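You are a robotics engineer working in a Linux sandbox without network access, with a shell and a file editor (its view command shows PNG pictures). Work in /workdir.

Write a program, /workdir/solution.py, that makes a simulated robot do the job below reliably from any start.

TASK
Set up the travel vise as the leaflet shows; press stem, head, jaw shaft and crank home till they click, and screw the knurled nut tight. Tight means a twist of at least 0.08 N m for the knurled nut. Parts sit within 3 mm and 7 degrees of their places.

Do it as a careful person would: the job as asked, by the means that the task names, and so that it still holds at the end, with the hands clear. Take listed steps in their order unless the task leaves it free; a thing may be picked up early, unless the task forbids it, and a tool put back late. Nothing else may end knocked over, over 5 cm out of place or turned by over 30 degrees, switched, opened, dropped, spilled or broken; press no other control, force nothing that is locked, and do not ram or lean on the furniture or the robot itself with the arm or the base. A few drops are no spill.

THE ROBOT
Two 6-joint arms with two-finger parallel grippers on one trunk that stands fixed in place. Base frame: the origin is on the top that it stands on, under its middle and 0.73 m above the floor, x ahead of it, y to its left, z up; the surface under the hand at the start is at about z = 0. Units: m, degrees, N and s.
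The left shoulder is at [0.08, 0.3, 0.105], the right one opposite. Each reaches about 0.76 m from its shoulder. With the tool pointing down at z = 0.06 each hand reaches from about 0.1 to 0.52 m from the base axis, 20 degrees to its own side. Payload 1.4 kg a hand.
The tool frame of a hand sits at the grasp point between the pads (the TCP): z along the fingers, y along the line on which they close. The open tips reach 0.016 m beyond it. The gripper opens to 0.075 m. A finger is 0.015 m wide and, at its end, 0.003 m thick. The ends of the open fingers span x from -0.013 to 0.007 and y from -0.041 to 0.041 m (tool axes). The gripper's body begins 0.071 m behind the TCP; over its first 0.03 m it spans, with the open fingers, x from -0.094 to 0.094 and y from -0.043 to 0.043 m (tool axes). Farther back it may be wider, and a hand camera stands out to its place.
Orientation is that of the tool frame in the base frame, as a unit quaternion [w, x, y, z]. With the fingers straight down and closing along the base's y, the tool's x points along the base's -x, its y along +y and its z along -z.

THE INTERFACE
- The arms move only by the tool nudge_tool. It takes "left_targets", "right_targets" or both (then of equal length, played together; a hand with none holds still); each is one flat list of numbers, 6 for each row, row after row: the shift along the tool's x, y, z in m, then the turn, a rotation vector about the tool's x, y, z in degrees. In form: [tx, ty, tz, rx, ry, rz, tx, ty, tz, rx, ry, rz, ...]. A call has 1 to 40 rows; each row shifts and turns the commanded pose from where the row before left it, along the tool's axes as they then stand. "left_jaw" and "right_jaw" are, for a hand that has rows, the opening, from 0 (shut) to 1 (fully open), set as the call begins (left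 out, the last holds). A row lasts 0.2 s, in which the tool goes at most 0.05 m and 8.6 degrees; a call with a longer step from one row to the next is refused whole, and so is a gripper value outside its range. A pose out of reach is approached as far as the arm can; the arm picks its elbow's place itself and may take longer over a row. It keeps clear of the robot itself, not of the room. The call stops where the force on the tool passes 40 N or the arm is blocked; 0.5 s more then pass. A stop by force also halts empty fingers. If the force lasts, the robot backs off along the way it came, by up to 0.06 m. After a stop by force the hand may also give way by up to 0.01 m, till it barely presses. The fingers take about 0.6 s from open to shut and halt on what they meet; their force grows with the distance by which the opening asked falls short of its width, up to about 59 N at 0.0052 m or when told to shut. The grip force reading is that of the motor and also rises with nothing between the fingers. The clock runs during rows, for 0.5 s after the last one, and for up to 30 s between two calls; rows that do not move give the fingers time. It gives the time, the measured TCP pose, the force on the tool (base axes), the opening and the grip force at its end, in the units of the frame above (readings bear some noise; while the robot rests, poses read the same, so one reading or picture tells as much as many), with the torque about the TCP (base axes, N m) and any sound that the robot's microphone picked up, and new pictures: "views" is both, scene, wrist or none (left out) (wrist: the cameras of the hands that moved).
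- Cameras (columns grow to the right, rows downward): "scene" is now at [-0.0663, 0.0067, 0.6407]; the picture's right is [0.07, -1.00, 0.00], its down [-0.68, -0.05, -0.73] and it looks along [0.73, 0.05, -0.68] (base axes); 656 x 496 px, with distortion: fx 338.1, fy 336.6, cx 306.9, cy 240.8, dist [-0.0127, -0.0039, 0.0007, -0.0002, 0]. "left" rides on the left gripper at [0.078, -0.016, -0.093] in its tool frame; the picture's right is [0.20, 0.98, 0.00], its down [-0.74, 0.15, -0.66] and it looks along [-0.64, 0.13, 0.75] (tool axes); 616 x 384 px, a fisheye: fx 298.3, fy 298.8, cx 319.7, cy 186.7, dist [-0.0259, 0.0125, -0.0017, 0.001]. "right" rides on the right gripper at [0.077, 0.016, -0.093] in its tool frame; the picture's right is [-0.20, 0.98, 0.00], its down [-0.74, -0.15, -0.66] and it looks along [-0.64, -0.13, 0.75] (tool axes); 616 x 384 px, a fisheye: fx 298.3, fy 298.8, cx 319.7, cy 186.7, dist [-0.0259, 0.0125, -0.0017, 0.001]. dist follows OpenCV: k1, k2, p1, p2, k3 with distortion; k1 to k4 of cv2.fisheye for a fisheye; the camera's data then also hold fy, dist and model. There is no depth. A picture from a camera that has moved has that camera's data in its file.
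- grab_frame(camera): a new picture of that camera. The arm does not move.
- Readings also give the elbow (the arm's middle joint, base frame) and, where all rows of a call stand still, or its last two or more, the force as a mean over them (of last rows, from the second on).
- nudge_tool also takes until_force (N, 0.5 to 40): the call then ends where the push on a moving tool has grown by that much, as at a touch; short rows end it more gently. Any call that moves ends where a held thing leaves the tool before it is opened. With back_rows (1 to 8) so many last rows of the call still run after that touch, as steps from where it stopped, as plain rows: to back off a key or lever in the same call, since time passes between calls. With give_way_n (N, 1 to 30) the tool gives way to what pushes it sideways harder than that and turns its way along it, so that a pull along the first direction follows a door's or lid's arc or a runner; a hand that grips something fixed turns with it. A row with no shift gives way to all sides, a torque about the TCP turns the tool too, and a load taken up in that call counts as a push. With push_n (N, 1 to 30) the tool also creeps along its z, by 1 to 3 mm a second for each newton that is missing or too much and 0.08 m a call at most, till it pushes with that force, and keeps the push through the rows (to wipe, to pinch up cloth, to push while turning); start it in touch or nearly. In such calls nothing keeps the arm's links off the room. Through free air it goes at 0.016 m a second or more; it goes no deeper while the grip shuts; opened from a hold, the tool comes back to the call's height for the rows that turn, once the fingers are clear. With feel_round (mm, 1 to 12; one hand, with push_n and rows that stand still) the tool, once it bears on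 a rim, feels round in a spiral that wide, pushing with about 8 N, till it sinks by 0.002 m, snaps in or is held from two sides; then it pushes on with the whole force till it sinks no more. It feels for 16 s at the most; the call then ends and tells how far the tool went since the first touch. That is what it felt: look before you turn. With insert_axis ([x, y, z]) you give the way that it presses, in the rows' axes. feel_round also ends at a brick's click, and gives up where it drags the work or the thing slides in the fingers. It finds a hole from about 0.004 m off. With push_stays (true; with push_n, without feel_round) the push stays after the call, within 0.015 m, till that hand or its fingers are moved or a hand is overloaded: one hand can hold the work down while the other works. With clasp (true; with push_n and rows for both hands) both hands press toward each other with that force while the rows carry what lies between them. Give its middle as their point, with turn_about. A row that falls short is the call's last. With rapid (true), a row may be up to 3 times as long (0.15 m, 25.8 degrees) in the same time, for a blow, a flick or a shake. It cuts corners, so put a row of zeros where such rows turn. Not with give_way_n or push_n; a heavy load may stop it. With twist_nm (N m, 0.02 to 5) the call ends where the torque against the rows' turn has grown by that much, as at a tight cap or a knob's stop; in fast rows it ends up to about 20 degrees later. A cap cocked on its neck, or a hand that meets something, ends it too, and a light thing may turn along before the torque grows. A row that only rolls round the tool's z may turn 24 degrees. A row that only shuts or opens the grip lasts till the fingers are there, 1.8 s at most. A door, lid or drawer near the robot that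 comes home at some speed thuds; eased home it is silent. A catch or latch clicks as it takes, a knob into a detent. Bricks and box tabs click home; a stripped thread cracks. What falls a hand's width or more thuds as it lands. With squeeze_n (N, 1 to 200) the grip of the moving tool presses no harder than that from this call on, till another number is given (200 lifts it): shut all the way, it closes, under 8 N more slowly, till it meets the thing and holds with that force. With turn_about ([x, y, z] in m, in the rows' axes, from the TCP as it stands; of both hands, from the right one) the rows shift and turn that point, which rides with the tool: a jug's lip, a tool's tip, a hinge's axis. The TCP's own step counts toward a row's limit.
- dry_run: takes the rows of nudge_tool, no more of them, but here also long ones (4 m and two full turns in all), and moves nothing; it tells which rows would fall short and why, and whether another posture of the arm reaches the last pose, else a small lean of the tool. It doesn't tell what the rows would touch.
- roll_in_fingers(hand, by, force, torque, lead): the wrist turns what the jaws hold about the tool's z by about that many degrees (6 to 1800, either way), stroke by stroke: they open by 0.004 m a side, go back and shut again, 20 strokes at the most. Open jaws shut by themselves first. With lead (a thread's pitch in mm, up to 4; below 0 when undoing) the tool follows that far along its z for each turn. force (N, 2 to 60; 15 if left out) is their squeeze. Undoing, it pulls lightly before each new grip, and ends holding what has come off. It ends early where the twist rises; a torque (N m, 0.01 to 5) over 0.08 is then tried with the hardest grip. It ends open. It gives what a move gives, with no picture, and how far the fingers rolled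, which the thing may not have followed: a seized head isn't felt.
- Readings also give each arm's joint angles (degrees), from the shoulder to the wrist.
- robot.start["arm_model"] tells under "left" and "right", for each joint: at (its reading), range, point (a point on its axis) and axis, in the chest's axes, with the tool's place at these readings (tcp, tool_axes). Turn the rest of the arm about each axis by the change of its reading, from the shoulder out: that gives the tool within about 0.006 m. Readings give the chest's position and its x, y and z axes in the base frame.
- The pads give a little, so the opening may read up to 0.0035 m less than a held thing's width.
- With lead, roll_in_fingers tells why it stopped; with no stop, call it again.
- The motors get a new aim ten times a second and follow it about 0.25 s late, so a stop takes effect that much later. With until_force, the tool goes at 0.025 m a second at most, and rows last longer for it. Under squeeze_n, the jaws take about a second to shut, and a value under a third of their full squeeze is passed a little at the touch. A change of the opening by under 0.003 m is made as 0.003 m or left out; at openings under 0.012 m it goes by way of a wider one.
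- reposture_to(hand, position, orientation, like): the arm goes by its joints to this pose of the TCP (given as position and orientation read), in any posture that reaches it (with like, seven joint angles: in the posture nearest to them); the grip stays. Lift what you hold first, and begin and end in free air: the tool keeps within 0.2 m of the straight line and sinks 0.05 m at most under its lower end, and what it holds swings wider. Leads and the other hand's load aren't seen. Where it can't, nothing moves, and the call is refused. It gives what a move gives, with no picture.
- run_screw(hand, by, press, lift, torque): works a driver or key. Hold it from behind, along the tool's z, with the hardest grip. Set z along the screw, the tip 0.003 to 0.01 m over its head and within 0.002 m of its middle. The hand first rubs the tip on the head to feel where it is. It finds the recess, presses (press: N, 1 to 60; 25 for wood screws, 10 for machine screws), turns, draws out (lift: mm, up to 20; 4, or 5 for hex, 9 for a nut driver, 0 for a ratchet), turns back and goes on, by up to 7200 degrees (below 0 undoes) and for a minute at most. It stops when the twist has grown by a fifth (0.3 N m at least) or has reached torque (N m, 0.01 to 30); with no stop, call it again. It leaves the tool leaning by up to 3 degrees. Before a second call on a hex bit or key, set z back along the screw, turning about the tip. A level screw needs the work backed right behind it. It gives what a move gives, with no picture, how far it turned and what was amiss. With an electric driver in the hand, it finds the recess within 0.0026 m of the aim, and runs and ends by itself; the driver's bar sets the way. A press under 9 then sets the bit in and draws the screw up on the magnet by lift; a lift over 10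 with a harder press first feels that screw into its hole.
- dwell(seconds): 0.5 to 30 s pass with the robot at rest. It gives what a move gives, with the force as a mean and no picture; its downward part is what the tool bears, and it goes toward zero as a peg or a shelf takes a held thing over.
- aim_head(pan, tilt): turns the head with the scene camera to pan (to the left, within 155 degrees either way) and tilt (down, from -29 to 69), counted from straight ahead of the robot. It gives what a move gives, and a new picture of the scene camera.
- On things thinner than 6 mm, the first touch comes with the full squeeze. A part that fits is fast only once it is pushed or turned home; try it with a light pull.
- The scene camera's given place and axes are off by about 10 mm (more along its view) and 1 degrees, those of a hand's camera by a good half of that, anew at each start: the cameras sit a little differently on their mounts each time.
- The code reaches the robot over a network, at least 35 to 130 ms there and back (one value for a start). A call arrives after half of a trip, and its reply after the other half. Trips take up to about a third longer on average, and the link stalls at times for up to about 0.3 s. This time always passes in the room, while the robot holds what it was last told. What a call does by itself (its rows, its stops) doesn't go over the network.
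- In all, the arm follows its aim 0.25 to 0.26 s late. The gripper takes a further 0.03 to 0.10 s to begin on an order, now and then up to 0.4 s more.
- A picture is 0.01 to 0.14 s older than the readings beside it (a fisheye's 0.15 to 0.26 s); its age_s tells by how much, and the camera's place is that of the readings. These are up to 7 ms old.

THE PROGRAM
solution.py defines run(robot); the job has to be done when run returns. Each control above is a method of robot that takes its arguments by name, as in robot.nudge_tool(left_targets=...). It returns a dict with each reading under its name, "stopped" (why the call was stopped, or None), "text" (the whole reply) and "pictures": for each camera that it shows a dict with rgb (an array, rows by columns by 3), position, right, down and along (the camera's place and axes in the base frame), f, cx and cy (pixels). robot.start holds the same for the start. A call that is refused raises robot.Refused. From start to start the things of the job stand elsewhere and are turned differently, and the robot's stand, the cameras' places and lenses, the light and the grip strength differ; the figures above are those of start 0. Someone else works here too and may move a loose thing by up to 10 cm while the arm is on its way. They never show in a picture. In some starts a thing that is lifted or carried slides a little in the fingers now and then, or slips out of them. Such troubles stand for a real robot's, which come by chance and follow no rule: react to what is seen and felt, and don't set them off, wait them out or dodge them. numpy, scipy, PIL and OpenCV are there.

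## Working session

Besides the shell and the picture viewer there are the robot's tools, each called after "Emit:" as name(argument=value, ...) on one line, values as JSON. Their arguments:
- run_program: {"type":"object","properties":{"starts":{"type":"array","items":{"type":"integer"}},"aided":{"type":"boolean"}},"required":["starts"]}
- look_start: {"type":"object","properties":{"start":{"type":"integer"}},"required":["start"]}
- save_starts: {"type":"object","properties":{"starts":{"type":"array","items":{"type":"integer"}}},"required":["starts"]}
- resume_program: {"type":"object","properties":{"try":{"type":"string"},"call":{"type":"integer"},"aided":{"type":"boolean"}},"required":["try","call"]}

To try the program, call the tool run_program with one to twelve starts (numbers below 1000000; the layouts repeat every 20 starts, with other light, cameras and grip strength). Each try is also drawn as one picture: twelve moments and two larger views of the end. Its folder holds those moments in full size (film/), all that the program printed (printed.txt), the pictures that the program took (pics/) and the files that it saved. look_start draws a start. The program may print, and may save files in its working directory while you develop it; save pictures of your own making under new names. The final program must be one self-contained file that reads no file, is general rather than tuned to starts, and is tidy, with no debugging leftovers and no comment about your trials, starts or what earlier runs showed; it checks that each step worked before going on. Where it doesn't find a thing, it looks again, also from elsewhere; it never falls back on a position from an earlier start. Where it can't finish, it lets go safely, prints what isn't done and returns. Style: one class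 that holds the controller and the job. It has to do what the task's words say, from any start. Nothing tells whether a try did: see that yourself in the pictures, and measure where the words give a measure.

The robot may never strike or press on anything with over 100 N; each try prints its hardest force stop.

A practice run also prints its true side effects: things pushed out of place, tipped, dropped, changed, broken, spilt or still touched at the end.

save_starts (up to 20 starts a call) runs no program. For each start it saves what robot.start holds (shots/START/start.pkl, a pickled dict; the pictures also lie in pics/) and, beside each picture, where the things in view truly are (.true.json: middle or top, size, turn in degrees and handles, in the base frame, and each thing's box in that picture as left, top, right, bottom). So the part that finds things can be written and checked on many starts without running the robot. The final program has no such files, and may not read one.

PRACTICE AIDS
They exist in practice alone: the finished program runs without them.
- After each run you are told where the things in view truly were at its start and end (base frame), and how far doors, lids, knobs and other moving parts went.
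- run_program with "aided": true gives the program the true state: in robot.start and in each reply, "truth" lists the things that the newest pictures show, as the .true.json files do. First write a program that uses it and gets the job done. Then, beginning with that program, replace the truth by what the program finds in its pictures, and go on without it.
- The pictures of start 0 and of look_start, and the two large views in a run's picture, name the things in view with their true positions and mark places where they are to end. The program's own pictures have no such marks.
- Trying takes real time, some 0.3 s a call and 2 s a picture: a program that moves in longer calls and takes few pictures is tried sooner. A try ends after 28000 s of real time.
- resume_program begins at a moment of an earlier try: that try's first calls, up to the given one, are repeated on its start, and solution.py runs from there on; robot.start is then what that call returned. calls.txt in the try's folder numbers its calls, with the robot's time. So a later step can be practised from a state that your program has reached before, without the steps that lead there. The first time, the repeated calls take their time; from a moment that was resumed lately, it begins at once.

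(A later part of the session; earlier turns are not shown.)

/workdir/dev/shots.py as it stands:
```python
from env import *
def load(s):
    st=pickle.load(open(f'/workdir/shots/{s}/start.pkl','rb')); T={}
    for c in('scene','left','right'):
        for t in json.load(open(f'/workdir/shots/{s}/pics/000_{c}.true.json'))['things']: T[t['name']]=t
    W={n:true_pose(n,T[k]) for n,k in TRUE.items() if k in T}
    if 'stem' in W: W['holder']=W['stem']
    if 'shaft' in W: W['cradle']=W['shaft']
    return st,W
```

```bash
cd /workdir; cat src/b_models.py src/e_find.py; cat dev/hooks.py dev/env.py dev/full.sh dev/drop.sh dev/sum.py dev/mk.py
```

```text
def collar(colour):
    return turned(Z, [(0, 11), (13, 11)], colour, sides=4)


def bar(start, end, colour):
    """The arm of a collar between two points (x, y)."""
    start, end = np.array(start, float), np.array(end, float)
    side = unit(end - start)[::-1] * [4, -4]
    return solid([(*(p + k * side), z) for p in (start, end) for k in (1, -1) for z in (0, 4)], colour)


def wire(start, end):
    return solid(np.vstack([ring(Z, p[2], 1.5, (p[0], p[1], 0), 6) for p in (start, end)]), STEEL)


def square_hole(at, normal, colour):
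    return ring(Z, at, 5.3, sides=4), normal, colour


MODELS = {
    'pedestal': model([box((-30, 100), (-45, 45), (0, 8.5), DARK), turned(Z, [(8.5, 15.3), (32, 13)], DARK)],
                      [square_hole(32, Z, DARK)]),
    'stem': model([turned(Z, [(0, 3.8), (2, 5), (86, 5)], STEEL, sides=4),
                   turned(Z, [(86, 5), (94, 5)], RED, sides=4),
                   turned(Z, [(94, 5), (110, 5), (112, 3.8)], STEEL, sides=4)]),
    'sleeve': model([turned(Z, [(0, 10.1), (0.9, 11), (35.1, 11), (36, 10.1)], BRASS)],
                    [square_hole(36, Z, BRASS), square_hole(0, -Z, BRASS)]),
    'rest': model([collar(RED), bar((11, 0), (138, 0), RED), wire((135, 0, 4), (135, 0, 33.5)),
                   wire((135, 0, 33.5), (135, 11, 44)), wire((135, 0, 33.5), (135, -11, 44))],
                  [square_hole(13, Z, RED), square_hole(0, -Z, RED)]),
    'screen': model([collar(BLUE), bar((8, 4.1), (95, 46.2), BLUE), box((62, 122), (44.5, 48.1), (0, 65.2), WHITE)],
                    [square_hole(13, Z, BLUE), square_hole(0, -Z, BLUE)]),
    'head': model([solid([(x, a * y, b * z) for x in (-19, 19) for y, z in ((11, 6.7), (6.7, 10.3))
                          for a in (1, -1) for b in (1, -1)], DARK),
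                   box((-10.9, 10.9), (-10.9, 10.9), (-27.8, -10.3), DARK), turned(X, [(19, 9.7), (22, 9.7)], BRASS),
                   turned(Z, [(10.3, 2.5), (18.2, 2.5)], STEEL, sides=14)],
                  [(ring(X, -19, 5.1), -X, DARK), (ring(X, 22, 5.1), X, BRASS), square_hole(-27.8, -Z, DARK)]),
    'shaft': model([turned(X, [(-51.3, 3.8), (-48.5, 4.9), (0, 4.9)], STEEL), turned(X, [(0, 9), (6.8, 9)], STEEL),
                    turned(X, [(6.8, 7), (27.8, 7)], STEEL), turned(X, [(27.8, 9), (41.5, 9)], BRASS),
                    turned(X, [(41.5, 5.6), (54, 5), (69.7, 1.5)], DARK)]),
    'crank': model([turned(X, [(-13.8, 10), (0, 10)], BRASS), box((-5.8, 0), (-5, 5), (-37.8, -8), BRASS),
                    turned(X, [(-23.8, 6), (-5.8, 6)], BROWN, centre=(0, 0, -32))], [(ring(X, 0, 5), X, BRASS)]),
    'nut': model([turned(Z, [(0, 9), (13.7, 9)], BRASS)], [(ring(Z, 0, 3), -Z, BRASS)]),
    'holder': model([box((-23, 23), (-16, 16), (-4, -2), WHITE), box((-11, 11), (-11, 11), (-2, 16), WHITE)]),
    'cradle': model([box((-45, 43.5), (-14, 14), (-24, -21), WHITE), box((-38, -32), (-8.3, 8.3), (-21, 0), WHITE),
                     box((32, 38), (-12.4, 12.4), (-21, 0), WHITE)]),
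    'leaflet': model([solid([(x, y, z) for y in (-210, 210) for x, z in ((0, 1), (134, 265), (137, 263), (3, 0))],
                            WHITE)]),
}


def finger(side):
    """The finger on one side of the tool's y axis, with its pad at y = 0."""
    def section(z, far, inner, outer):
        return [(x, side * y, z) for x in (7.3, far) for y in (inner, outer)]
    knuckle, root = section(-9.6, -27.1, 0.9, 7.4), section(-45, -60.2, 3.4, 21.8)
    return [solid(section(16, -3.2, 0.1, 2.8) + section(11.2, -8.5, 0.1, 3.7) + knuckle, DARK),
            solid(knuckle + root, DARK), solid(root + section(-53, -76, 3.4, 25) + section(-61.2, -90, 3.4, 25), DARK)]


def open_fingers(opening):
    """A model of both fingers with only those edges that stand free against the room."""
    shape = model([solid((s.corners + side * Y * opening / 2) / MM, DARK) for side in (1, -1) for s in finger(side)[:2]])
    shape.kinds[:] = 0
    shape.lengths[shape.points[:, 2] < -44.5 * MM] = 0
    return shape


def links(side):
    """The solids of an arm, for each frame of its chain."""
    return {0: [turned(Z, [(0, 48), (145, 55)], DARK, sides=8)],
            1: [box((-38, 38), (-40, 40), (0, 300), WHITE)],
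            2: [box((-95, 40), (-55, 55), (-40, 80), DARK), box((-90, -30), (-32, 32), (80, 275), WHITE)],
            3: [box((-88, 30), (-36, 36), (-32, 32), DARK), box((-88, -35), (-32, 32), (32, 104), DARK)],
            6: [box((-94, 9), (-46, 46), (-88, -61), DARK),
                turned(Z, [(-196, 32), (-88, 32)], DARK, centre=(-44, 0, 0), sides=8),
                box((58, 96), (16 * side - 18, 16 * side + 18), (-118, -75), DARK),
                box((-15, 60), (16 * side - 16, 16 * side + 16), (-125, -103), DARK)]}


FINGERS = {side: finger(side) for side in (1, -1)}
LINKS = {'left': links(-1), 'right': links(1)}
MAST = [turned(Z, [(0, 62), (25, 62)], DARK, sides=8),
        solid(np.vstack([ring(Z, 0, 32, sides=4), ring(Z, 520, 30, (-100, 0, 0), 4)]), DARK)]


# ---------------------------------------------------------------- finding things

REGION = np.array([[0.07, -0.62], [0.68, 0.52]])


def resting(name, up):
    """A thing's model, and its pose when it rests on the table with this direction up."""
    rotation = Rotation.align_vectors([Z], [unit(np.array(up, float))])[0].as_matrix()
    return Record(shape=MODELS[name], pose=pose(rotation, -Z * (MODELS[name].corners @ rotation[2]).min()), stand=None)


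def standing(name, stand):
    """The same for a thing in its stand."""
    return Record(shape=model(MODELS[name].solids + MODELS[stand].solids), pose=resting(stand, Z).pose, stand=stand)


def looks(colour, anchor, area, period, stances, knocked=()):
    """How a thing shows: a colour, a point (mm) that has it, the least area (mm2) of it there, the turn after which
    it looks the same, the ways in which it is laid out, and the ways in which it may lie after a fall."""
    return Record(colour=colour, anchor=np.array(anchor) * MM, area=area, period=period, stances=stances,
                  knocked=list(knocked))


LOOKS = {
    'pedestal': looks(DARK, (35, 0, 8), 900, 360, [resting('pedestal', Z)]),
    'screen': looks(BLUE, (0, 0, 9), 100, 360, [resting('screen', Z)],
                    [resting('screen', (0.3, -0.9, -0.3)), resting('screen', (-0.45, 0.6, -0.65))]),
    'rest': looks(RED, (0, 0, 9), 100, 360, [resting('rest', Z)],
                  [resting('rest', (0.05, k, 0.15)) for k in (1, -1)] + [resting('rest', (0.24, 0, -1))]),
    'shaft': looks(BRASS, (35, 0, 0), 40, 360, [standing('shaft', 'cradle')], [resting('shaft', Z)]),
    'stem': looks(RED, (0, 0, 90), 10, 360, [standing('stem', 'holder')], [resting('stem', X)]),
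    'head': looks(DARK, (0, 0, -5), 200, 360, [resting('head', up) for up in (Y, -Y, Z)],
                  [resting('head', up) for up in (X, -X)]),
    'crank': looks(BRASS, (-7, 0, 0), 50, 360, [resting('crank', up) for up in ((0, 1, 0.125), (0, -1, 0.125), -X)],
                   [resting('crank', (1, 0, -0.45))]),
    'sleeve': looks(BRASS, (0, 0, 18), 100, 90, [resting('sleeve', Z)], [resting('sleeve', X)]),
    'nut': looks(BRASS, (0, 0, 7), 40, 1, [resting('nut', Z)], [resting('nut', X), resting('nut', -Z)]),
}


def table_spread(world, anchor, degrees, millimetres, lean=1.5):
    """The covariance of a thing that may turn about a point and slide on the table."""
    to_own = adjoint(shift(anchor) @ pose(world[:3, :3].T))
    return to_own @ spread([lean, lean, degrees], [millimetres, millimetres, lean]) @ to_own.T


def detect(view, camera, look, stances, others, wanted, tries=7):
    """Looks for a thing wherever its colour shows, at the places on the table that are wanted. Gives the fits,
    best first; their worth is raised where holes show, and lowered where the colour reaches beyond the thing."""
    mask = maps_of(view, 0)[ORIENTATIONS + look.colour] > 0.3
    every = mask.sum() // 15000 + 1
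    patches = cv2.connectedComponents(mask.astype(np.uint8))[1][mask][::every]
    rays = rays_of(view, np.argwhere(mask)[::every, ::-1].astype(float))
    keep = np.nonzero(in_picture(view, rays) & (rays @ camera[2, :3] < -0.2))[0]
    height = max(carry(stance.pose, look.anchor)[2] for stance in stances)
    keep = keep[~hidden(rays[keep] * ((height - camera[2, 3]) / (rays[keep] @ camera[2, :3]))[:, None], others)]
    rays, patches = rays[keep], patches[keep]
    back, guesses = inverse(camera), []
    for stance in stances:
        anchor = carry(stance.pose, look.anchor)
        points = carry(camera, rays * ((anchor[2] - camera[2, 3]) / (rays @ camera[2, :3]))[:, None])
        points = points[wanted(points[:, :2])]
        cells, member = np.unique(np.floor(points[:, :2] / max(0.04, 0.12 * camera[2, 3])), axis=0, return_inverse=True)
        period = look.period if abs(stance.pose[2, 2]) > 0.9 else 360
        for cell in range(len(cells)):
            spots = points[member.ravel() == cell]
            middle = spots.mean(0)
            distance = np.linalg.norm(middle - camera[:3, 3])
            if len(spots) * every * (distance / view.focal[0]) ** 2 < look.area * MM ** 2:
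                continue
            moves = np.array([np.r_[0, 0, k * DEG, spot - middle] for k in (-5, 0, 5)
                              for spot in spots[::len(spots) // 80 + 1]])
            for yaw in range(0, period, 15):
                world = shift(middle) @ turn(Z, yaw) @ shift(-anchor) @ stance.pose
                seen = outline(view, stance.shape, back @ world)
                if seen.share > 0.5 and seen.lengths.sum() > 15:
                    twists = moves @ adjoint(inverse(world) @ shift(middle)).T
                    value = scores(view, 1 if distance > 0.3 else 2, probes(view, seen, back @ world, 50), twists)
                    guesses.append((value.max(), stance, world @ from_twist(twists[value.argmax()])))
    fits, taken = [], []
    for _, stance, world in sorted(guesses, key=lambda guess: -guess[0]):
        near = [other for other in taken if gap(other @ shift(look.anchor), world @ shift(look.anchor))[0] < 0.02]
        if len(near) > tries / 2 or any(gap(other, world)[1] < 20 for other in near):
            continue
        taken.append(world)
        covariance = table_spread(world, look.anchor, 7, 4)
        twist, _ = search(view, stance.shape, back @ world, covariance, others, particles=400)
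        fit = refine(view, stance.shape, back @ world, covariance, twist, others)
        if fit is not None and fit.seen.share > 0.5:
            inside = hidden(2 * rays, [screen_of(stance.shape.solids, fit.place, 1.5 * fit.place[2, 3] / view.focal[0])])
            touched = np.isin(patches, patches[inside])
            fit.stance = stance
            shadowy = view.fisheye and look.colour == DARK
            beyond = 1 - inside.sum() / max(touched.sum(), 1)
            fit.worth = quality(fit) + 0.25 * fit.holes - (0.1 if shadowy else 0.3) * beyond
            fits.append(fit)
        if len(taken) == tries:
            break
    return sorted(fits, key=lambda fit: -fit.worth)


def in_region(points):
    return ((points > REGION[0]) & (points < REGION[1])).all(-1)


def find_leaflets(view, camera, others):
    """The poses of the boards that stand behind the parts."""
    back, shape, fits = inverse(camera), MODELS['leaflet'], []
    for x, y in itertools.product((0.47, 0.55, 0.63), np.arange(-0.4, 0.7, 0.07)):
        covariance = spread([0.7, 0.7, 2], [30, 25, 4])
        twist, value = search(view, shape, back @ shift([x, y, 0]), covariance, others, particles=300)
        if value > 0.5:
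            fit = refine(view, shape, back @ shift([x, y, 0]), covariance, twist, others)
            if quality(fit) > 0.6 and fit.seen.share > 0.4:
                fits.append(fit)
    found = []
    for fit in sorted(fits, key=lambda fit: -quality(fit)):
        if all(gap(fit.place, other.place)[0] > 0.42 for other in found):
            found.append(fit)
    return found


def find_clutter(view, camera, others):
    """Obstacles for whatever else stands out from the table: a prism over each patch, as high as it can be."""
    step = 2.5 * MM
    grid = np.stack(np.meshgrid(*(np.arange(a, b, step) for a, b in REGION.T), [0], indexing='ij'), -1)[:, :, 0]
    points = carry(inverse(camera), grid)
    top = sample(cv2.GaussianBlur(view.rgb, (0, 0), 0.8), project(view, points))
    covered = hidden(points.reshape(-1, 3), others).reshape(top.shape[:2]) | ~in_picture(view, points)
    bare = cv2.dilate(covered.astype(np.uint8), np.ones((5, 5), np.uint8)) == 0
    usual = cv2.medianBlur(top.astype(np.uint8), 41)[::12, ::12][bare[::12, ::12]]
    tones, surfaces = (np.log(colours + 15.0) @ (np.eye(3) - 0.2) for colours in (top, usual))
    odd = bare & (KDTree(surfaces).query(tones)[0] > 0.17)
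    count, patches = cv2.connectedComponents(cv2.morphologyEx(odd.astype(np.uint8), cv2.MORPH_OPEN, np.ones((3, 3))))
    found = []
    for patch in (grid[patches == k] for k in range(1, count)):
        away = np.linalg.norm(patch[:, :2] - camera[:2, 3], axis=1)
        height = min(np.ptp(away) * camera[2, 3] / away.max(), 0.045)
        if 12 < len(patch) < 3000:
            found.append(([solid(np.vstack([patch, patch + height * Z]) / MM, DARK)], np.eye(4), 2 * MM))
    return found


"""dev wrappers: logging, overlays, checkpoints"""
exec(open("/workdir/dev/env.py").read())
import os
def fmt(t): return np.round(np.asarray(t)*np.r_[[57.3]*3,[1000]*3],1).tolist()
LOG=[None]
def log(*a):
    if LOG[0] is None: LOG[0]=open('log.txt','a')
    print(*a,file=LOG[0],flush=True)
class Spy:
    def __init__(s,r,n=0): s.r=r; s.n=n; s.start=r.start; s.Refused=r.Refused; s.truth=r.start.get('truth'); s.t=0
    def __getattr__(s,k):
        f=getattr(s.r,k)
        def g(**kw):
            rep=f(**kw)
            if k!='dry_run' or True: s.n+=1
            if rep.get('truth') and rep.get('pictures'): s.truth=rep['truth']
            s.t=rep.get('t',s.t); s.last=rep
            extra=[l for l in rep['text'].split('\n') if any(w in l.lower() for w in('sound','click','thud','reach','stopp','slip','roll','crack','heard','left the'))]
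            if extra or rep.get('stopped'): log('   #',s.n,k,rep.get('stopped'),' | '.join(extra)[:400])
            return rep
        return g
class Dev(ViseBuilder):
    npic=0
    def picture(s,c):
        v=super().picture(c); v.n=s.robot.n; s.dump(f'p{v.n:03d}',(c,s.robot.last['pictures'][c])); return v
    def absorb(s,name,eye,fit):
        s.fits=getattr(s,'fits',{}); tw=to_twist(inverse(s.world(name))@s.world(eye)@fit.place); s.fits[name]=f"{name[:4]} {quality(fit)*100:.0f}"; b=inverse(s.world(eye))@s.world(name)@shift(s.shape(name).middle if name not in HANDS else 0*X)
        super().absorb(name,eye,fit); g=gap(b,inverse(s.world(eye))@s.world(name)@shift(s.shape(name).middle if name not in HANDS else 0*X))
        if g[0]>.0005 or g[1]>.7: s.fits[name]+=f' d{g[0]*1000:.1f},{g[1]:.1f}'
    def snap(s,view,camera,tag=''):
        im=cv2.resize(gam(view.rgb[...,::-1],.8),None,fx=2,fy=2,interpolation=cv2.INTER_CUBIC); back=inverse(s.world(EYES[camera]))
        for n in s.bodies():
            o=outline(view,s.shape(n),back@s.world(n),s.screens(camera,n)); st=getattr(view,'seen',{}).get(n)
            for p in o.pixels: cv2.circle(im,tuple(np.rint((p*2+.5)*16).astype(int)),10,{True:(0,255,0),False:(0,0,255),None:(255,0,255)}[st],-1,cv2.LINE_AA,4)
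        if view.fisheye: im=im[::-1,::-1]
        cv2.imwrite(f'o{s.robot.n:03d}_{camera}{tag}.jpg',im)
    def look(s,camera,*a,**k):
        s.fits={}; t=time.time(); v=super().look(camera,*a,**k)
        log(' look',s.robot.n,camera[0],'; '.join(s.fits.values()),'MISS' if False in v.seen.values() else '',[n for n,x in v.seen.items() if x is False] or ''); s.snap(v,camera); return v
    def spot(s,view,camera,name,*a,**k):
        s.fits={}; t=time.time(); r=super().spot(view,camera,name,*a,**k)
        log(' spot',s.robot.n,camera,name,r,s.fits.get(name),s.versus(name),f'{time.time()-t:.1f}s')
        if name=='nut' or camera!='scene': s.snap(view,camera,'s')
        return r
    def versus(s,name):
        if name not in s.things: return ''
        W=s.world(name); c=carry(W,MODELS[name].middle)*1000; out=f'at {np.round(c,1).tolist()} yaw {heading(W):.1f}'
        for t in s.robot.truth or []:
            if t['name']==TRUE.get(name): out+=f" err {np.round(c-np.array(t['centre'])*1000,1).tolist()} tyaw {t['yaw']} tilt {t['tilt']}"
        return out
    def route(s,hand,goal,*o):
        t=time.time(); p=super().route(hand,goal,*o)
        if p is None or time.time()-t>2: log(' route',hand,p and len(p),f'{time.time()-t:.1f}s')
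        return p
    def report(s,name,seat,depth,tag=''):
        d=s.depth(name,seat); f=FITS[name]; a=s.offset(name,seat); a=a[np.abs(f.way)<.5]; r=to_twist(inverse(s.world(f.parent)@seat)@s.world(name))[:3]/DEG
        log(f'  {s.robot.n} {tag} at {d*1000:.1f} side {np.round(a*1000,1).tolist()} rot {np.round(r,1).tolist()}')
    trace=None
    def push(s,hand,tool,force,*a):
        super().push(hand,tool,force,*a)
        if s.trace: s.trace.append(f'{s.depth(*s.trace[0])*1000:.1f}'+(f'/{np.linalg.norm(force):.0f}N' if np.linalg.norm(force)>.4 else ''))
    def traced(s,f,name,seat,*a):
        s.trace=[(name,seat)]
        try: return f(name,seat,*a)
        finally:
            t=s.trace[1:]; s.trace=None; s.report(name,seat,0,f.__name__+' '+' '.join(t if len(t)<14 or f.__name__=='press' else t[:3]+['..']+t[-9:]))
    def feed(s,*a): return s.traced(super().feed,*a)
    def seek(s,*a): return s.traced(super().seek,*a)
    def press(s,*a): return s.traced(super().press,*a)
    def plan(s,name,*a):
        t=time.time(); m=super().plan(name,*a)
        if m is None: log('PLAN',name,'NONE'); return m
        T=s.world(name)@GRIPS[name].poses[m.grip]
        log('PLAN',name,m.hand,'grip',m.grip,'seat',m.seat,f'cost {m.cost:.1f} open {m.opening*1000:.0f} q',np.round(angles_for(s.arms[m.hand].base,T)/DEG).tolist(),'->',np.round(angles_for(s.arms[m.hand].base,m.place@GRIPS[name].poses[m.grip])/DEG).tolist(),np.round(m.place[:3,3]*1000).tolist(),f'{time.time()-t:.1f}s'); return m
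    def set_jaw(s,hand,o,**k):
        n=s.held(hand); super().set_jaw(hand,o,**k)
        if o==0 and not getattr(s,'quiet',0): log(' jaw',s.robot.n,hand,f'{o*1000:.0f} -> {s.arms[hand].opening*1000:.1f}',s.now[hand+'_grasp_force'])
    def settle(s,hand,tool,*a,**k):
        n=s.robot.n; super().settle(hand,tool,*a,**k); m=to_twist(inverse(tool)@s.world(hand))
        if np.linalg.norm(m[3:])>0.002: log(' settle',n,s.robot.n,fmt(m))
    def dump(s,tag,extra=None):
        d={k:v for k,v in s.__dict__.items() if k!='robot'}; d['now']={k:v for k,v in s.now.items() if k!='pictures'}; d['extra']=extra
        for a in s.arms.values(): a.lens=Record(**{k:getattr(a.lens,k) for k in('focal','centre','dist','fisheye','size')}) if s.robot.n>2 else a.lens
        pickle.dump((s.robot.n,d),open(f'state_{tag}.pkl','wb'))
    def save(s,tag):
        s.dump(tag); log('== checkpoint',tag,'call',s.robot.n,'t',s.robot.t,'offs',[np.round(a.offset/DEG,1).tolist() for a in s.arms.values()])
    def swing(s,seat,angle,depth,force=0):
        T=super().swing(seat,angle,depth,force); a=s.arms[s.things['nut'].parent]; tw=to_twist(inverse(tool_at(a.base,a.q))@tool_at(a.base,a.aim))[:3]
        s.__dict__.setdefault('sw',[]).append((angle,T,-(tool_at(a.base,a.q)[:3,:3]@tw)[2]/DEG,s.depth('nut',seat)*1000)); return T
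    def start_thread(s,seat):
        s.sw=[]; r=super().start_thread(seat); log('  thread',r,' '.join(f'{a}:{d:.1f}' for a,T,L,d in s.sw)); return r
    def screw(s,seat):
        s.sw=[]; s.quiet=True
        try: return super().screw(seat)
        finally:
            s.quiet=False; w=np.array(s.sw+[(0,0,0,0)]); pickle.dump(w,open('screw.pkl','wb')); w=w[:-1]; f=w[w[:,0]>w[:,0].min()] if len(w) else w
            if len(f): log(f'  screw {len(f)} steps range {w[:,0].min()}..{w[:,0].max()} T {np.median(f[:,1]):.3f}+-{f[:-7,1].std():.3f} first {np.round(f[:8,1]*100)} last {np.round(f[-9:,1]*100)} L {np.median(f[:,2]):.2f}+-{f[:-7,2].std():.2f} {np.round(f[-9:,2],1)}')
    def leave(s,name,depth):
        r=super().leave(name,depth); s.report(name,FITS[name].seats[0],0,f'left {r}'); return r
    def insert(s,name,seat):
        s.save(name+'held'); return super().insert(name,seat)
    drops={}
    def follow(s,hand,path,opening):
        n=s.held(hand)
        if s.drops.get(n):
            f=s.drops[n].pop(0); k=min(int(f*(len(path)-1)),len(path)-2); t=f*(len(path)-1)-k
            super().follow(hand,path[:k+1]+[path[k]+t*(path[k+1]-path[k])],opening); log('TROUBLE forced drop',n,np.round(s.world(n)[:3,3]*1000))
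            s.drive({hand:[s.arms[hand].aim,s.arms[hand].aim]},**{hand+'_jaw':1.0}); s.set_jaw(hand,0); raise RuntimeError('dropped')
        super().follow(hand,path,opening)
    def attempt(s,action,*a,**k):
        def act(*a):
            try: return action(*a)
            except (RuntimeError,s.robot.Refused) as e:
                import traceback; log('TROUBLE',s.robot.n,e,' < '.join(f.name for f in traceback.extract_tb(e.__traceback__)[:0:-1])); s.save(f't{s.robot.n}'); raise
        r=super().attempt(act,*a,**k); n=a[0] if a else action.__name__
        log('STEP',n,r,s.versus(n if a else 'pedestal'))
        if r: 
            s.done.append(n) if a else s.done.append('pedestal') if n=='set_pedestal' else 0
            s.save(n); s.done.pop() if a or n=='set_pedestal' else 0
        return r
    def recover(s):
        try: super().recover()
        except (RuntimeError,s.robot.Refused) as e:
            import traceback; log('TROUBLE in recover',s.robot.n,e,' < '.join(f.name for f in traceback.extract_tb(e.__traceback__)[:0:-1])); raise
    def go_on(s):
        for name in ('pedestal',*FITS):
            if name in s.done: continue
            if not (s.attempt(s.mount,name) if name in FITS else s.attempt(s.set_pedestal)): break
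            s.done.append(name)
        s.attempt(s.clear_hands,tries=3)
def begin(robot,state=None):
    if state is None: return Dev(Spy(robot))
    n,d=pickle.load(open(state,'rb')); j=Dev.__new__(Dev); j.__dict__.update(d); j.robot=Spy(robot,n)
    for k,v in dict(helper=None,steady_aim=None,move=None,clicked=set(),penalties={n:np.zeros((2,len(g.poses))) for n,g in GRIPS.items()}).items(): j.__dict__.setdefault(k,v)
    if any(p.shape[1]!=len(GRIPS[n].poses) for n,p in j.penalties.items()): j.penalties={n:np.zeros((2,len(g.poses))) for n,g in GRIPS.items()}; j.move=None
    for h,a in j.arms.items():
        a.__dict__.setdefault('trail',[])
        if not hasattr(a,'lens'): a.lens=view_of(pickle.load(open('/workdir/shots/0/start.pkl','rb'))['pictures'][h])
    return j

def replay(run,n):
    """offline: state and view at picture n"""
    f=glob.glob(f'/workdir/runs/{run}*/state_p{n:03d}.pkl')[0]; os.chdir('/workdir/v'); LOG[0]=sys.stdout
    j=begin(Record(start={},Refused=Exception),f); return j,j.extra[0],view_of(j.extra[1])
import os; os.environ["OMP_NUM_THREADS"]=os.environ["OPENBLAS_NUM_THREADS"]="1"
import sys,pickle,json,time,glob; sys.path.insert(0,'/workdir/dev')
from show import tile,gam
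SRC=''.join(open(f).read() for f in sorted(glob.glob('/workdir/src/[a-y]_*.py')))
_f=f'/tmp/src_{__import__("zlib").crc32(SRC.encode())}.py'; open(_f,'w').write(SRC); exec(compile(SRC,_f,'exec'))
np.set_printoptions(precision=2,suppress=True,linewidth=170)
def overlay(view,items,zoom=4,pad=12,size=None,g=.75,others=()):
    S=[outline(view,s,p,others) for s,p in items]; px=np.vstack([s.pixels for s in S])
    if len(px)==0: return np.zeros((size[1],size[0],3),np.uint8) if size else None
    lo=px.min(0)-pad;hi=px.max(0)+pad
    if size: zoom=min(size[0]/(hi-lo)[0],size[1]/(hi-lo)[1],8); wh=np.array(size)
    else: wh=((hi-lo)*zoom).astype(int)
    c=(lo+hi)/2; sg=-1 if view.fisheye else 1
    A=np.c_[np.eye(2)*zoom*sg,wh/2-c*zoom*sg]
    im=cv2.warpAffine(gam(view.rgb[...,::-1],g),A,tuple(int(x) for x in wh),flags=cv2.INTER_CUBIC)
    for s in S:
        for p,o in zip(s.pixels,s.outer): cv2.circle(im,tuple(np.rint((A@np.r_[p,1])*16).astype(int)),14,(0,255,0) if o else (255,0,255),-1,cv2.LINE_AA,4)
    return im
TRUE={'pedestal':'vise pedestal','stem':'square stem','sleeve':'brass sleeve','rest':'bobbin rest','screen':'sight screen','head':'vise head','shaft':'jaw shaft','crank':'rotary crank','nut':'knurled nut'}
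def true_pose(n,t):
    R=turn(Z,t['yaw'])
    if n=='head': R=R@turn(X,90)
    if n=='shaft': R=R@turn(Z,180)
    if n=='crank': R=R@turn(Z,90)@turn(X,-90)@turn(X,-7.1)
    return shift(t['centre'])@R@shift(-MODELS[n].middle)
#!/bin/bash
cat > /workdir/solution.py <<'F'
import sys; sys.path.insert(0,'/workdir/dev')
from hooks import *
def run(robot):
    try: begin(robot).build()
    except Exception:
        import traceback; log(traceback.format_exc())
F
#!/bin/bash
# drop.sh "{start:{'part':[fraction,...]}}"
cat > /workdir/solution.py <<F
import sys; sys.path.insert(0,'/workdir/dev')
from hooks import *
def run(robot):
    j=begin(robot); j.drops=$1.get(int(os.getcwd().split('start')[-1]),{})
    try: j.build()
    except Exception:
        import traceback; log(traceback.format_exc())
F
"""sum.py [N runs | run ids]: compact summary of the last runs"""
import sys,glob,re,os
runs=sorted(glob.glob('/workdir/runs/*')); a=sys.argv[1:] or ['1']
runs=runs[-int(a[0]):] if len(a[0])<3 else [r for r in runs if os.path.basename(r)[:3] in a]
for r in runs:
    out=[]; line=''; t0=0; n0=0
    for l in open(r+'/log.txt'):
        w=l.split()
        if not w: continue
        if w[0]=='PLAN': line+=' '+(w[2][0].upper()+('>' if w[6]=='None' else '') if w[2]!='NONE' else 'NONE')
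        elif w[0]=='route' and w[2]=='None': line+='~'
        elif 'seek' in w[:2]: line+=' seek'
        elif w[0]=='thread': line+=' thread'+w[1][0]
        elif w[0]=='screw': line+=' '+' '.join(w[:3])+' '+re.search(r'last \[(.*?)\]',l)[1].replace('.','').replace('  ',' ')[-20:]
        elif len(w)>1 and w[1]=='press': line+=' '+re.findall(r'\d+N',l)[-1]
        elif len(w)>1 and w[1]=='left' and w[0].isdigit(): line+=f' [{w[2][0]}{w[4]}]'
        elif w[0]=='spot' and w[4]=='False': line+='?'
        elif w[0]=='#' and 'thud' in l: line+=' THUD'
        elif w[0]=='TROUBLE': line+='\n   !! '+l[8:].strip().replace('; the commanded pose is now the measured one','')[:170]+'\n   '
        elif w[0]=='STEP': step=w[1][:6]+('' if w[2]=='True' else ' FAILED')
        elif w[0]=='==' and w[2] in('overview','set_pedestal','stem','sleeve','rest','screen','head','shaft','crank','nut','clear_hands'):
            n=int(w[4]); out.append(f'{line.strip()} ={w[2][:6]}({n-n0})' if line else ''); line=''; n0=n
        elif 'Error' in l or 'File' in l: line+='\n'+l.rstrip()[:150]
    print(os.path.basename(r),'; '.join(o for o in out if o),line)
"""mk.py RUN TAG step step ... : writes a dev driver that resumes from a checkpoint"""
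import sys,glob,pickle
sys.path.insert(0,'/workdir/dev')
run,tag,*steps=sys.argv[1:]
f=glob.glob(f'/workdir/runs/{run}*/state_{tag}.pkl')[0]
body=''.join(f'        {s}\n' for s in steps)
open('/workdir/solution.py','w').write(f'''import sys; sys.path.insert(0,'/workdir/dev')
from hooks import *
def run(robot):
    j=begin(robot,'{f}')
    def ins(name):
        m=j.move; j.move=None; ViseBuilder.insert(j,name,FITS[name].seats[m.seat]); j.leave(name,0); j.done.append(name); log(j.versus(name)); j.save(name)
    try:
{body}    except Exception:
        import traceback; log(traceback.format_exc())
''')
from hooks import *
print(f.split('/state')[0].replace('/workdir/',''),'call',pickle.load(open(f,'rb'))[0])
```

```bash
cd /workdir; python dev/sum.py 047 | cut -c1-260 | head -150
```

```text
047_start2 L> R =set_pe(66); L
   !! forced drop stem [181. -34.  78.]
   
   !! 87 dropped follow < travel < insert < insert < mount
    L> L 8N
   !! 191 stopped in row 3 (left hand): the arm was blocked drive < push < push < press < traced < press < insert < insert < mount
    [T3.8] L 16N
   !! 218 stopped in row 3 (left hand): the arm was blocked drive < push < push < press < traced < press < insert < insert < mount
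    [T2.3] L 16N [T0.2] =stem(185); L seek [T-0.2] =sleeve(128); R [T-0.0] =rest(59); L~~ [T-0.5] =screen(59); L>
   !! forced drop head [333.  78.  53.]
   
   !! 522 dropped follow < travel < put < fetch < mount
    R>
   !! 544 stopped in row 34 (right hand): the held thing left the tool drive < follow < follow < travel < put < fetch < mount
    L>? L> L> L seek 18N [T-0.8] =head(226); R seek 16N [T0.3] =shaft(113); L>
   !! 859 stopped in row 1 (left hand): the held thing left the tool drive < glide < settle < settle < put < fetch < mount
   
   !! in recover 876 stopped in row 1 (left hand): the arm was blocked (hand on the robot's body) drive < glide < withdraw < put < set_down < recover
    R>~~
   !! 877 the right arm found no clear way travel < reach_for < pick < fetch < mount
    L> R>~~
   !! 881 the right arm found no clear way travel < reach_for < pick < fetch < mount
    L>
   !! 885 a pose was out of reach drive < glide < settle < settle < reach_for < pick < fetch < mount
    R>~~
   !! 886 the right arm found no clear way travel < reach_for < pick < fetch < mount =clear_(48) 
047_start3 L> R =set_pe(75); L seek 18N
   !! 167 stopped in row 3 (left hand): the arm was blocked drive < push < push < press < traced < press < insert < insert < mount
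    [T4.2] L 16N
   !! 197 stopped in row 3 (left hand): the arm was blocked drive < push < push < press < traced < press < insert < insert < mount
    [T3.9] L 16N [T2.1] =stem(156)  L L
   !! forced drop sleeve [172. -51. 164.]
    THUD
   !! 264 dropped follow < travel < insert < insert < mount
    NONE L>
   !! 330 a pose was out of reach drive < glide < settle < settle < put < fetch < mount
   
   !! in recover 331 no place for the sleeve was found set_down < recover
   
   !! in recover 332 no place for the sleeve was found set_down < recover
   
   !! in recover 333 no place for the sleeve was found set_down < recover
   
   !! in recover 334 no place for the sleeve was found set_down < recover
   
   !! in recover 335 no place for the sleeve was found set_down < recover
   
   !! in recover 336 no place for the sleeve was found set_down < recover
   
   !! in recover 337 no place for the sleeve was found set_down < recover
   
047_start32 L> R> R =set_pe(95); L 20N [T0.6] =stem(72); L [T-0.6] =sleeve(76); R
   !! 260 stopped in row 4 (right hand): the held thing left the tool drive < follow < follow < travel < insert < insert < mount
    R [T0.8] =rest(79); R [T4.1]
   !! 384 the screen does not sit in its place mount
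    L [T-0.3] =screen(82); R> L~~ seek 18N [T-0.8] =head(102); R 18N [T-0.7] =shaft(105); L
   !! 655 a pose was out of reach drive < glide < settle < settle < reach_for < brace < insert < insert < mount
    L
   !! 688 stopped in row 6 (left hand): the held thing left the tool drive < follow < follow < travel < insert < insert < mount
    L
   !! 733 a pose was out of reach drive < glide < settle < settle < reach_for < brace < insert < insert < mount
    L
   !! 792 a pose was out of reach drive < glide < settle < settle < reach_for < brace < insert < insert < mount
    L
   !! 851 a pose was out of reach drive < glide < settle < settle < reach_for < brace < insert < insert < mount
    L
   !! 913 a pose was out of reach drive < glide < settle < settle < reach_for < brace < insert < insert < mount =clear_(319) 
047_start4 L>
   !! forced drop rest [339. 143.  45.]
   
   !! 19 dropped follow < travel < put < fetch < set_pedestal
    R =set_pe(62); L seek 16N [T0.9] =stem(66); L~~ [T-0.7] =sleeve(71); L
   !! forced drop rest [251.   8. 137.]
    THUD
   !! 214 dropped follow < travel < insert < insert < mount
    NONE
   !! 247 a pose was out of reach drive < glide < withdraw < put < set_down < haul < fetch < mount
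    L> L> R [T-1.1] =rest(140); R [T2.3] =screen(64); R> R 18N [T-0.6] =head(109); R R R R R 16N [T-0.3] =shaft(126); L>
   !! forced drop crank [332. 300.  68.]
   
   !! 655 dropped follow < travel < put < fetch < mount
    L> L
   !! 740 a pose was out of reach drive < glide < settle < settle < reach_for < brace < insert < insert < mount
    L
   !! 804 a pose was out of reach drive < glide < settle < settle < reach_for < brace < insert < insert < mount
    L
   !! 861 a pose was out of reach drive < glide < settle < settle < reach_for < brace < insert < insert < mount
    L
   !! 920 a pose was out of reach drive < glide < settle < settle < reach_for < brace < insert < insert < mount
    L> L> L
   !! 1052 a pose was out of reach drive < glide < settle < settle < reach_for < brace < insert < insert < mount =clear_(431) 
047_start5 L> L>
   !! forced drop nut [222. 198. 104.]
    THUD
   !! 60 dropped follow < travel < put < fetch < set_pedestal
   ???? L
   !! 93 stopped in row 8 (left hand): the held thing left the tool drive < follow < follow < travel < put < set_pedestal
    R =set_pe(133); L seek 6N [T1.4] =stem(84); L [T-0.3] =sleeve(77); R~~
   !! 297 the right arm found no clear way travel < reach_for < pick < fetch < mount
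    L~~ [T-1.5] =rest(61); R
   !! forced drop screen [ 334. -174.  148.]
    THUD
   !! 377 dropped follow < travel < insert < insert < mount
    R> R> R> R> R> R> R> R>
   !! 423 the screen could not be taken fetch < mount
    R> R> R> R> R> R> R> R>
   !! 463 the screen could not be taken fetch < mount
    R> R> R> R> R> R> R> R>
   !! 503 the screen could not be taken fetch < mount
    R> R> R> R> R> R> R> R>
   !! 543 the screen could not be taken fetch < mount
    R> R> R> R> R> R> R> R>
   !! 584 the screen could not be taken fetch < mount =clear_(228) 
047_start6 L> R =set_pe(66); L seek 20N
   !! 165 stopped in row 3 (left hand): the arm was blocked drive < push < push < press < traced < press < insert < insert < mount
    [T3.7] L 16N
   !! 196 stopped in row 3 (left hand): the arm was blocked drive < push < push < press < traced < press < insert < insert < mount
    [T3.0] L 14N [T0.6] =stem(159); L~~ [T-0.6] =sleeve(70); R [T-0.1] =rest(73); R seek [T1.4] =screen(72); L> R> L~ seek 18N [T0.1] =head(159); R 16N [T-0.6] =shaft(107); L>
   !! forced drop crank [374. 151.  33.]
   
   !! 729 dropped follow < travel < put < fetch < mount
    L>
   !! forced drop crank [412. 189.  53.]
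   
   !! 758 dropped follow < travel < put < fetch < mount
    L> L
   !! 841 a pose was out of reach drive < follow < follow < travel < reach_for < brace < insert < insert < mount
    L
   !! 903 a pose was out of reach drive < glide < settle < settle < reach_for < brace < insert < insert < mount
    L
   !! 977 a pose was out of reach drive < glide < settle < settle < reach_for < brace < insert < insert < mount
    L
   !! 1042 a pose was out of reach drive < glide < settle < settle < reach_for < brace < insert < insert < mount =clear_(353) 
```

```bash
cd /workdir; grep -h "reach" runs/047_*/log.txt | grep "#" | cut -c1-420 | head -12; grep -h "blocked" runs/047_*/log.txt | grep "#" | cut -c1-420 | head -5; cat dev/t26.py dev/t11.py dev/t24.py
```

```text
   # 885 nudge_tool None left hand out of reach, approached as far as the arm can: row 1 (row 1: the arm would meet the robot's body; short by 0.007 m and 0.0 degrees)
   # 330 nudge_tool None left hand out of reach, approached as far as the arm can: row 3 (row 3: joint 4 at its end (1 is at the shoulder); short by 0.011 m and 3.0 degrees)
   # 655 nudge_tool None right hand out of reach, approached as far as the arm can: row 1 (row 1: joint 4, 6 at its end (1 is at the shoulder); short by 0.004 m and 1.0 degrees)
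   # 733 nudge_tool None right hand out of reach, approached as far as the arm can: row 1 (row 1: joint 4, 6 at its end (1 is at the shoulder); short by 0.008 m and 1.0 degrees)
   # 792 nudge_tool None right hand out of reach, approached as far as the arm can: row 1 (row 1: joint 4, 6 at its end (1 is at the shoulder); short by 0.006 m and 1.0 degrees)
   # 851 nudge_tool None right hand out of reach, approached as far as the arm can: row 1 (row 1: joint 4, 6 at its end (1 is at the shoulder); short by 0.009 m and 1.0 degrees)
   # 913 nudge_tool None right hand out of reach, approached as far as the arm can: row 1 (row 1: joint 4, 6 at its end (1 is at the shoulder); short by 0.007 m and 1.0 degrees)
   # 247 nudge_tool None right hand out of reach, approached as far as the arm can: row 5 (row 5: the arm would meet the robot's body; short by 0.005 m and 1.0 degrees)
   # 740 nudge_tool None right hand out of reach, approached as far as the arm can: row 1 (row 1: joint 4 at its end (1 is at the shoulder); short by 0.008 m and 2.0 degrees)
   # 804 nudge_tool None right hand out of reach, approached as far as the arm can: row 1 (row 1: joint 4 at its end (1 is at the shoulder); short by 0.006 m and 2.0 degrees)
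   # 861 nudge_tool None right hand out of reach, approached as far as the arm can: row 1 (row 1: joint 4 at its end (1 is at the shoulder); short by 0.005 m and 1.0 degrees)
   # 920 nudge_tool None right hand out of reach, approached as far as the arm can: row 1 (row 1: joint 4 at its end (1 is at the shoulder); short by 0.005 m and 1.0 degrees)
   # 191 nudge_tool stopped in row 3 (left hand): the arm was blocked; the commanded pose is now the measured one stopped in row 3 (left hand): the arm was blocked; the commanded pose is now the measured one
   # 218 nudge_tool stopped in row 3 (left hand): the arm was blocked; the commanded pose is now the measured one stopped in row 3 (left hand): the arm was blocked; the commanded pose is now the measured one
   # 876 nudge_tool stopped in row 1 (left hand): the arm was blocked (hand on the robot's body); the commanded pose is now the measured one stopped in row 1 (left hand): the arm was blocked (hand on the robot's body); the commanded pose is now the measured one
   # 167 nudge_tool stopped in row 3 (left hand): the arm was blocked; the commanded pose is now the measured one stopped in row 3 (left hand): the arm was blocked; the commanded pose is now the measured one
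   # 197 nudge_tool stopped in row 3 (left hand): the arm was blocked; the commanded pose is now the measured one stopped in row 3 (left hand): the arm was blocked; the commanded pose is now the measured one
from hooks import *
os.chdir('/workdir/v'); LOG[0]=sys.stdout
for r in sys.argv[1:]:
    run,tag=r.split(':')
    j=begin(Record(start={},Refused=Exception),glob.glob(f'/workdir/runs/{run}/state_{tag}.pkl')[0])
    print(r,'ped',j.world('pedestal')[:3,3]*1000 if 'pedestal' in j.things else '')
    for h,a in j.arms.items():
        if np.abs(a.q-PARKED[h]).max()>.1: print('  ',h,'q',np.round(a.q/DEG),'off',np.round(a.offset/DEG,1),'tcp',np.round(j.world(h)[:3,3]*1000),'z',j.world(h)[:3,2],'y',j.world(h)[:3,1],j.held(h),'clear',j.clearance(h,j.angles(h)[None],a.opening,[])*1000)
from shots import *
class R: pass
def world_of(s):
    st,W=load(s); r=R(); r.start=st; j=ViseBuilder(r)
    for h in HANDS: j.arms[h].q=j.arms[h].aim=PARKED[h]
    for n in LOOKS: j.lay(n,W[n],1,1)
    T={t['name']:t for t in json.load(open(f'/workdir/shots/{s}/pics/000_scene.true.json'))['things']}
    c=W['cradle'][:3,3]
    for k in(0,1): j.attach(f'leaflet {k}',None,shift([c[0]+.243,c[1]+.56*k,0]),spread(1,1))
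    return j
if __name__=='__main__':
  for s in map(int,sys.argv[1:]):
    j=world_of(s); out=f'{s}:'
    def show(n,m,t): return f" {n[:3]}{m.hand[0].upper()}{'' if m.seat is not None else '>'}{m.cost:.1f}"+(f'({t:.0f}s)' if t>3 else '')
    for n in LOOKS:
        if n!='pedestal' and distance_to(WORK_ROOM,j.site,np.c_[carry(j.world(n),LOAD_BALLS[n][:,:3]),LOAD_BALLS[n][:,3]])<0:
            t=time.time()
            try: m=j.plan(n,True); j.lay(n,m.place,1,1); out+=show(n,m,time.time()-t)
            except RuntimeError as e: out+=f' {n}!!'
    out+=' |'
    for n in ['pedestal',*FITS]:
        for k in range(4):
            t=time.time()
            m=j.plan(n)
            if m is None: out+=f' {n}!!({time.time()-t:.0f}s)'; break
            out+=show(n,m,time.time()-t)
            if m.seat is not None: break
            j.lay(n,m.place,1,1)
        if n=='pedestal': j.lay(n,j.site,1,1)
        else: j.attach(n,FITS[n].parent,FITS[n].seats[0],spread(1,1))
        j.done.append(n)
    print(out,flush=True)
from t11 import *
rng=np.random.default_rng(0)
for n in sys.argv[1:] or FITS:
  for si,stance in enumerate(LOOKS[n].stances+LOOKS[n].knocked):
    if stance.stand: continue
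    out=f'{n} {si} up {np.round(stance.pose[2,:3],1)}:'
    for trial in range(5):
        j=world_of(0); j.lay('pedestal',j.site,1,1); j.done=['pedestal']
        for o in FITS:
            if o==n: break
            j.attach(o,FITS[o].parent,FITS[o].seats[0],spread(1,1)); j.done.append(o)
        for o in FITS:
            if o not in j.done and o!=n: j.things.pop(o)
        while True:
            P=shift([rng.uniform(.15,.48),rng.uniform(-.3,.3),0])@turn(Z,rng.uniform(0,360))@stance.pose
            if j.room_on_table(n,P[None],False)[0]>.01: break
        j.lay(n,P,1,1); out+=' |'; j.fumbled.add(n)
        for k in range(5):
            t=time.time(); m=j.plan(n); out+=f'({time.time()-t:.0f}s)' if time.time()-t>6 else ''
            if m is None: out+=' !!'; break
            out+=f" {m.hand[0].upper()}{m.cost:.0f}"
            if m.seat is not None: break
            j.lay(n,m.place,1,1)
    print(out,flush=True)
```

```bash
cd /workdir/dev; python t26.py 047_start32:t655 047_start4:t740 047_start6:t841 047_start4:t247 047_start2:t859 047_start2:t877 047_start2:t885 047_start3:t330; grep -n "" ../runs/047_start2/log.txt | sed -n '/PLAN crank/,$p' | cut -c1-220 | head -50
```

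```text
047_start32:t655 ped [184.3  -59.93   0.88]
   left q [-65. -35. 160. -24. 102.   6.] off [ 0.5 -0.2  0.9  0.2 -0.2 -1.8] tcp [173.  -7. 139.] z [ 0.23 -0.96 -0.19] y [0.97 0.23 0.04] crank clear [30.]
   right q [   2.  -12.  127.   87.   24. -117.] off [-0.3  0.7 -0.5  0.5 -0.8 -0. ] tcp [ 223. -157.  144.] z [-0.18  0.91 -0.36] y [-0.98 -0.21 -0.04] None clear [30.]
047_start4:t740 ped [184.46 -62.31   0.69]
   left q [-66. -36. 160. -20.  98.  -0.] off [-0.4  0.8 -0.9 -1.6 -1.6  1.7] tcp [172.  -9. 138.] z [ 0.27 -0.94 -0.21] y [ 0.96  0.28 -0.  ] crank clear [30.]
   right q [   7.  -16.  122.   88.   32. -102.] off [-0.5  1.1 -0.9 -1.7 -1.5 -4.7] tcp [ 223. -160.  156.] z [-0.2   0.84 -0.5 ] y [-0.97 -0.25 -0.03] None clear [30.]
047_start6:t841 ped [179.32 -54.17   1.25]
   left q [-67. -40. 162. -22.  96.  -1.] off [-0.5  0.3 -0.2 -0.7 -0.7  2.3] tcp [166.  -0. 137.] z [ 0.28 -0.94 -0.19] y [0.96 0.28 0.  ] crank clear [30.]
   right q [   4.  -11.  125.   88.   24. -117.] off [-0.6  1.2 -1.2  1.5 -0.5 -3.3] tcp [ 226. -153.  150.] z [-0.21  0.9  -0.37] y [-0.96 -0.26 -0.1 ] None clear [30.]
047_start4:t247 ped [184.99 -61.2   -0.01]
   right q [ 89.  23. 142. -49. 154.  82.] off [-0.7  1.1 -0.9 -1.8 -1.6 -4.8] tcp [202. 112.  41.] z [ 0.9   0.39 -0.19] y [-0.08  0.57  0.82] None clear [-4.63]
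047_start2:t859 ped [182.06 -64.74   1.42]
   left q [-80. -22. 146.  54.  50. -87.] off [ 0.2  0.3  0.1 -1.2 -0.1  1.6] tcp [159. 150.  32.] z [ 0.63  0.07 -0.77] y [-0.11  0.99  0.  ] crank clear [14.17]
047_start2:t877 ped [182.06 -64.74   1.42]
047_start2:t885 ped [182.04 -64.76   1.42]
   left q [-45. -36. 143.  66.  71. -72.] off [ 0.2  0.3  0.2 -1.2 -0.1  1.6] tcp [164. 216.  56.] z [ 0.3   0.15 -0.94] y [-0.45  0.89 -0.  ] None clear [6.05]
047_start3:t330 ped [178.53 -57.38   0.56]
   left q [-32.  66.  25.  88.  81. -98.] off [-0.2 -0.1  0.1 -1.2  0.5  5.2] tcp [490.   5.  30.] z [ 0.13  0.09 -0.99] y [-0.86  0.5  -0.06] sleeve clear [10.53]
279:PLAN crank left grip 275 seat None cost 9.8 open 72 q [-53.0, 15.0, 120.0, 62.0, 78.0, 36.0] -> [-80.0, -20.0, 148.0, 49.0, 50.0, -86.0] [166.0, 136.0, 5.0] 0.9s
280: look 846 l cran 85 d2.2,0.2  
281: look 848 l cran 80 d0.9,0.3  
282: jaw 854 left 0 -> 47.0 56.3
283: look 856 l cran 77 d0.7,0.7  
284:   # 859 nudge_tool stopped in row 1 (left hand): the held thing left the tool; the commanded pose is now the measured one stopped in row 1 (left hand): the held thing left the tool; the commanded pose is now the mea
285:TROUBLE 859 stopped in row 1 (left hand): the held thing left the tool; the commanded pose is now the measured one drive < glide < settle < settle < put < fetch < mount
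286:== checkpoint t859 call 859 t 1140.0 offs [[0.2, 0.3, 0.1, -1.2, -0.1, 1.6], [-0.6, 0.7, -0.8, -0.2, -0.7, -0.9]]
287:   # 876 nudge_tool stopped in row 1 (left hand): the arm was blocked (hand on the robot's body); the commanded pose is now the measured one stopped in row 1 (left hand): the arm was blocked (hand on the robot's body
288:TROUBLE in recover 876 stopped in row 1 (left hand): the arm was blocked (hand on the robot's body); the commanded pose is now the measured one drive < glide < withdraw < put < set_down < recover
289:PLAN crank right grip 215 seat None cost 9.4 open 72 q [84.0, 40.0, 79.0, 35.0, 121.0, 47.0] -> [46.0, 53.0, 62.0, 60.0, 60.0, 100.0] [334.0, 155.0, 3.0] 1.0s
290: route right None 0.0s
291: route right None 0.0s
292:TROUBLE 877 the right arm found no clear way travel < reach_for < pick < fetch < mount
293:== checkpoint t877 call 877 t 1176.7 offs [[0.2, 0.3, 0.1, -1.2, -0.1, 1.6], [-0.6, 0.7, -0.8, -0.2, -0.7, -0.9]]
294:PLAN crank left grip 215 seat None cost 9.6 open 64 q [-71.0, -21.0, 149.0, 60.0, 51.0, -104.0] -> [-72.0, -4.0, 146.0, 49.0, 62.0, 68.0] [225.0, 186.0, 3.0] 1.2s
295: look 880 l cran 82 d20.8,3.5  
296:PLAN crank right grip 215 seat None cost 10.3 open 72 q [85.0, 47.0, 67.0, 43.0, 123.0, 51.0] -> [46.0, 53.0, 62.0, 60.0, 60.0, 100.0] [334.0, 155.0, 3.0] 1.2s
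297: route right None 0.0s
298: route right None 0.0s
299:TROUBLE 881 the right arm found no clear way travel < reach_for < pick < fetch < mount
300:== checkpoint t881 call 881 t 1188.9 offs [[0.2, 0.3, 0.1, -1.2, -0.1, 1.6], [-0.6, 0.7, -0.8, -0.2, -0.7, -0.9]]
301:PLAN crank left grip 217 seat None cost 10.6 open 64 q [-40.0, -33.0, 151.0, 54.0, 72.0, -65.0] -> [-76.0, 7.0, 134.0, 52.0, 63.0, 64.0] [223.0, 135.0, 6.0] 1.4s
302: look 884 l cran 83 d1.6,0.3  
303:   # 885 nudge_tool None left hand out of reach, approached as far as the arm can: row 1 (row 1: the arm would meet the robot's body; short by 0.007 m and 0.0 degrees)
304:TROUBLE 885 a pose was out of reach drive < glide < settle < settle < reach_for < pick < fetch < mount
305:== checkpoint t885 call 885 t 1195.3 offs [[0.2, 0.3, 0.2, -1.2, -0.1, 1.6], [-0.6, 0.7, -0.8, -0.2, -0.7, -0.9]]
306:PLAN crank right grip 215 seat None cost 11.3 open 72 q [84.0, 47.0, 67.0, 43.0, 123.0, 51.0] -> [46.0, 53.0, 62.0, 60.0, 60.0, 100.0] [334.0, 155.0, 3.0] 1.3s
307: route right None 0.0s
308: route right None 0.0s
309:TROUBLE 886 the right arm found no clear way travel < reach_for < pick < fetch < mount
310:== checkpoint t886 call 886 t 1199.8 offs [[0.2, 0.3, 0.2, -1.2, -0.1, 1.6], [-0.6, 0.7, -0.8, -0.2, -0.7, -0.9]]
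311:STEP crank False at [173.7, 222.1, 8.8] yaw 26.5 err [2.7, 0.1, 0.8] tyaw -63.0 tilt 90
312:STEP clear_hands True at [191.8, -98.4, 17.5] yaw -74.1 err [5.8, -0.4, 1.5] tyaw -74.0 tilt 0
313:== checkpoint clear_hands call 886 t 1199.8 offs [[0.2, 0.3, 0.2, -1.2, -0.1, 1.6], [-0.6, 0.7, -0.8, -0.2, -0.7, -0.9]]
```

```bash
cd /workdir; ls runs/047_start2 | grep -v "^state_p\|^o[0-9]" | head -40; ls runs/047_start2/film; sed -n 872,886p runs/047_start2/calls.txt | cut -c1-200
```

```text
calls.txt
film
film.png
log.txt
pics
printed.txt
solution.py
state_clear_hands.pkl
state_head.pkl
state_headheld.pkl
state_overview.pkl
state_rest.pkl
state_restheld.pkl
state_screen.pkl
state_screenheld.pkl
state_set_pedestal.pkl
state_shaft.pkl
state_shaftheld.pkl
state_sleeve.pkl
state_sleeveheld.pkl
state_stem.pkl
state_stemheld.pkl
state_t191.pkl
state_t218.pkl
state_t522.pkl
state_t544.pkl
state_t859.pkl
state_t87.pkl
state_t877.pkl
state_t881.pkl
state_t885.pkl
state_t886.pkl
00_0s.png
01_51s.png
02_102s.png
03_147s.png
04_201s.png
05_286s.png
06_449s.png
07_621s.png
08_721s.png
09_846s.png
10_1054s.png
11_1200s.png
872 1164.4 s nudge_tool
873 1165.2 s nudge_tool
874 1166.1 s nudge_tool
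875 1167.1 s nudge_tool
876 1167.8 s nudge_tool
877 1176.7 s nudge_tool
878 1182.3 s nudge_tool
879 1183.1 s nudge_tool
880 1183.1 s grab_frame
881 1188.9 s nudge_tool
882 1193.5 s nudge_tool
883 1194.3 s nudge_tool
884 1194.3 s grab_frame
885 1195.3 s nudge_tool
886 1199.8 s nudge_tool
```

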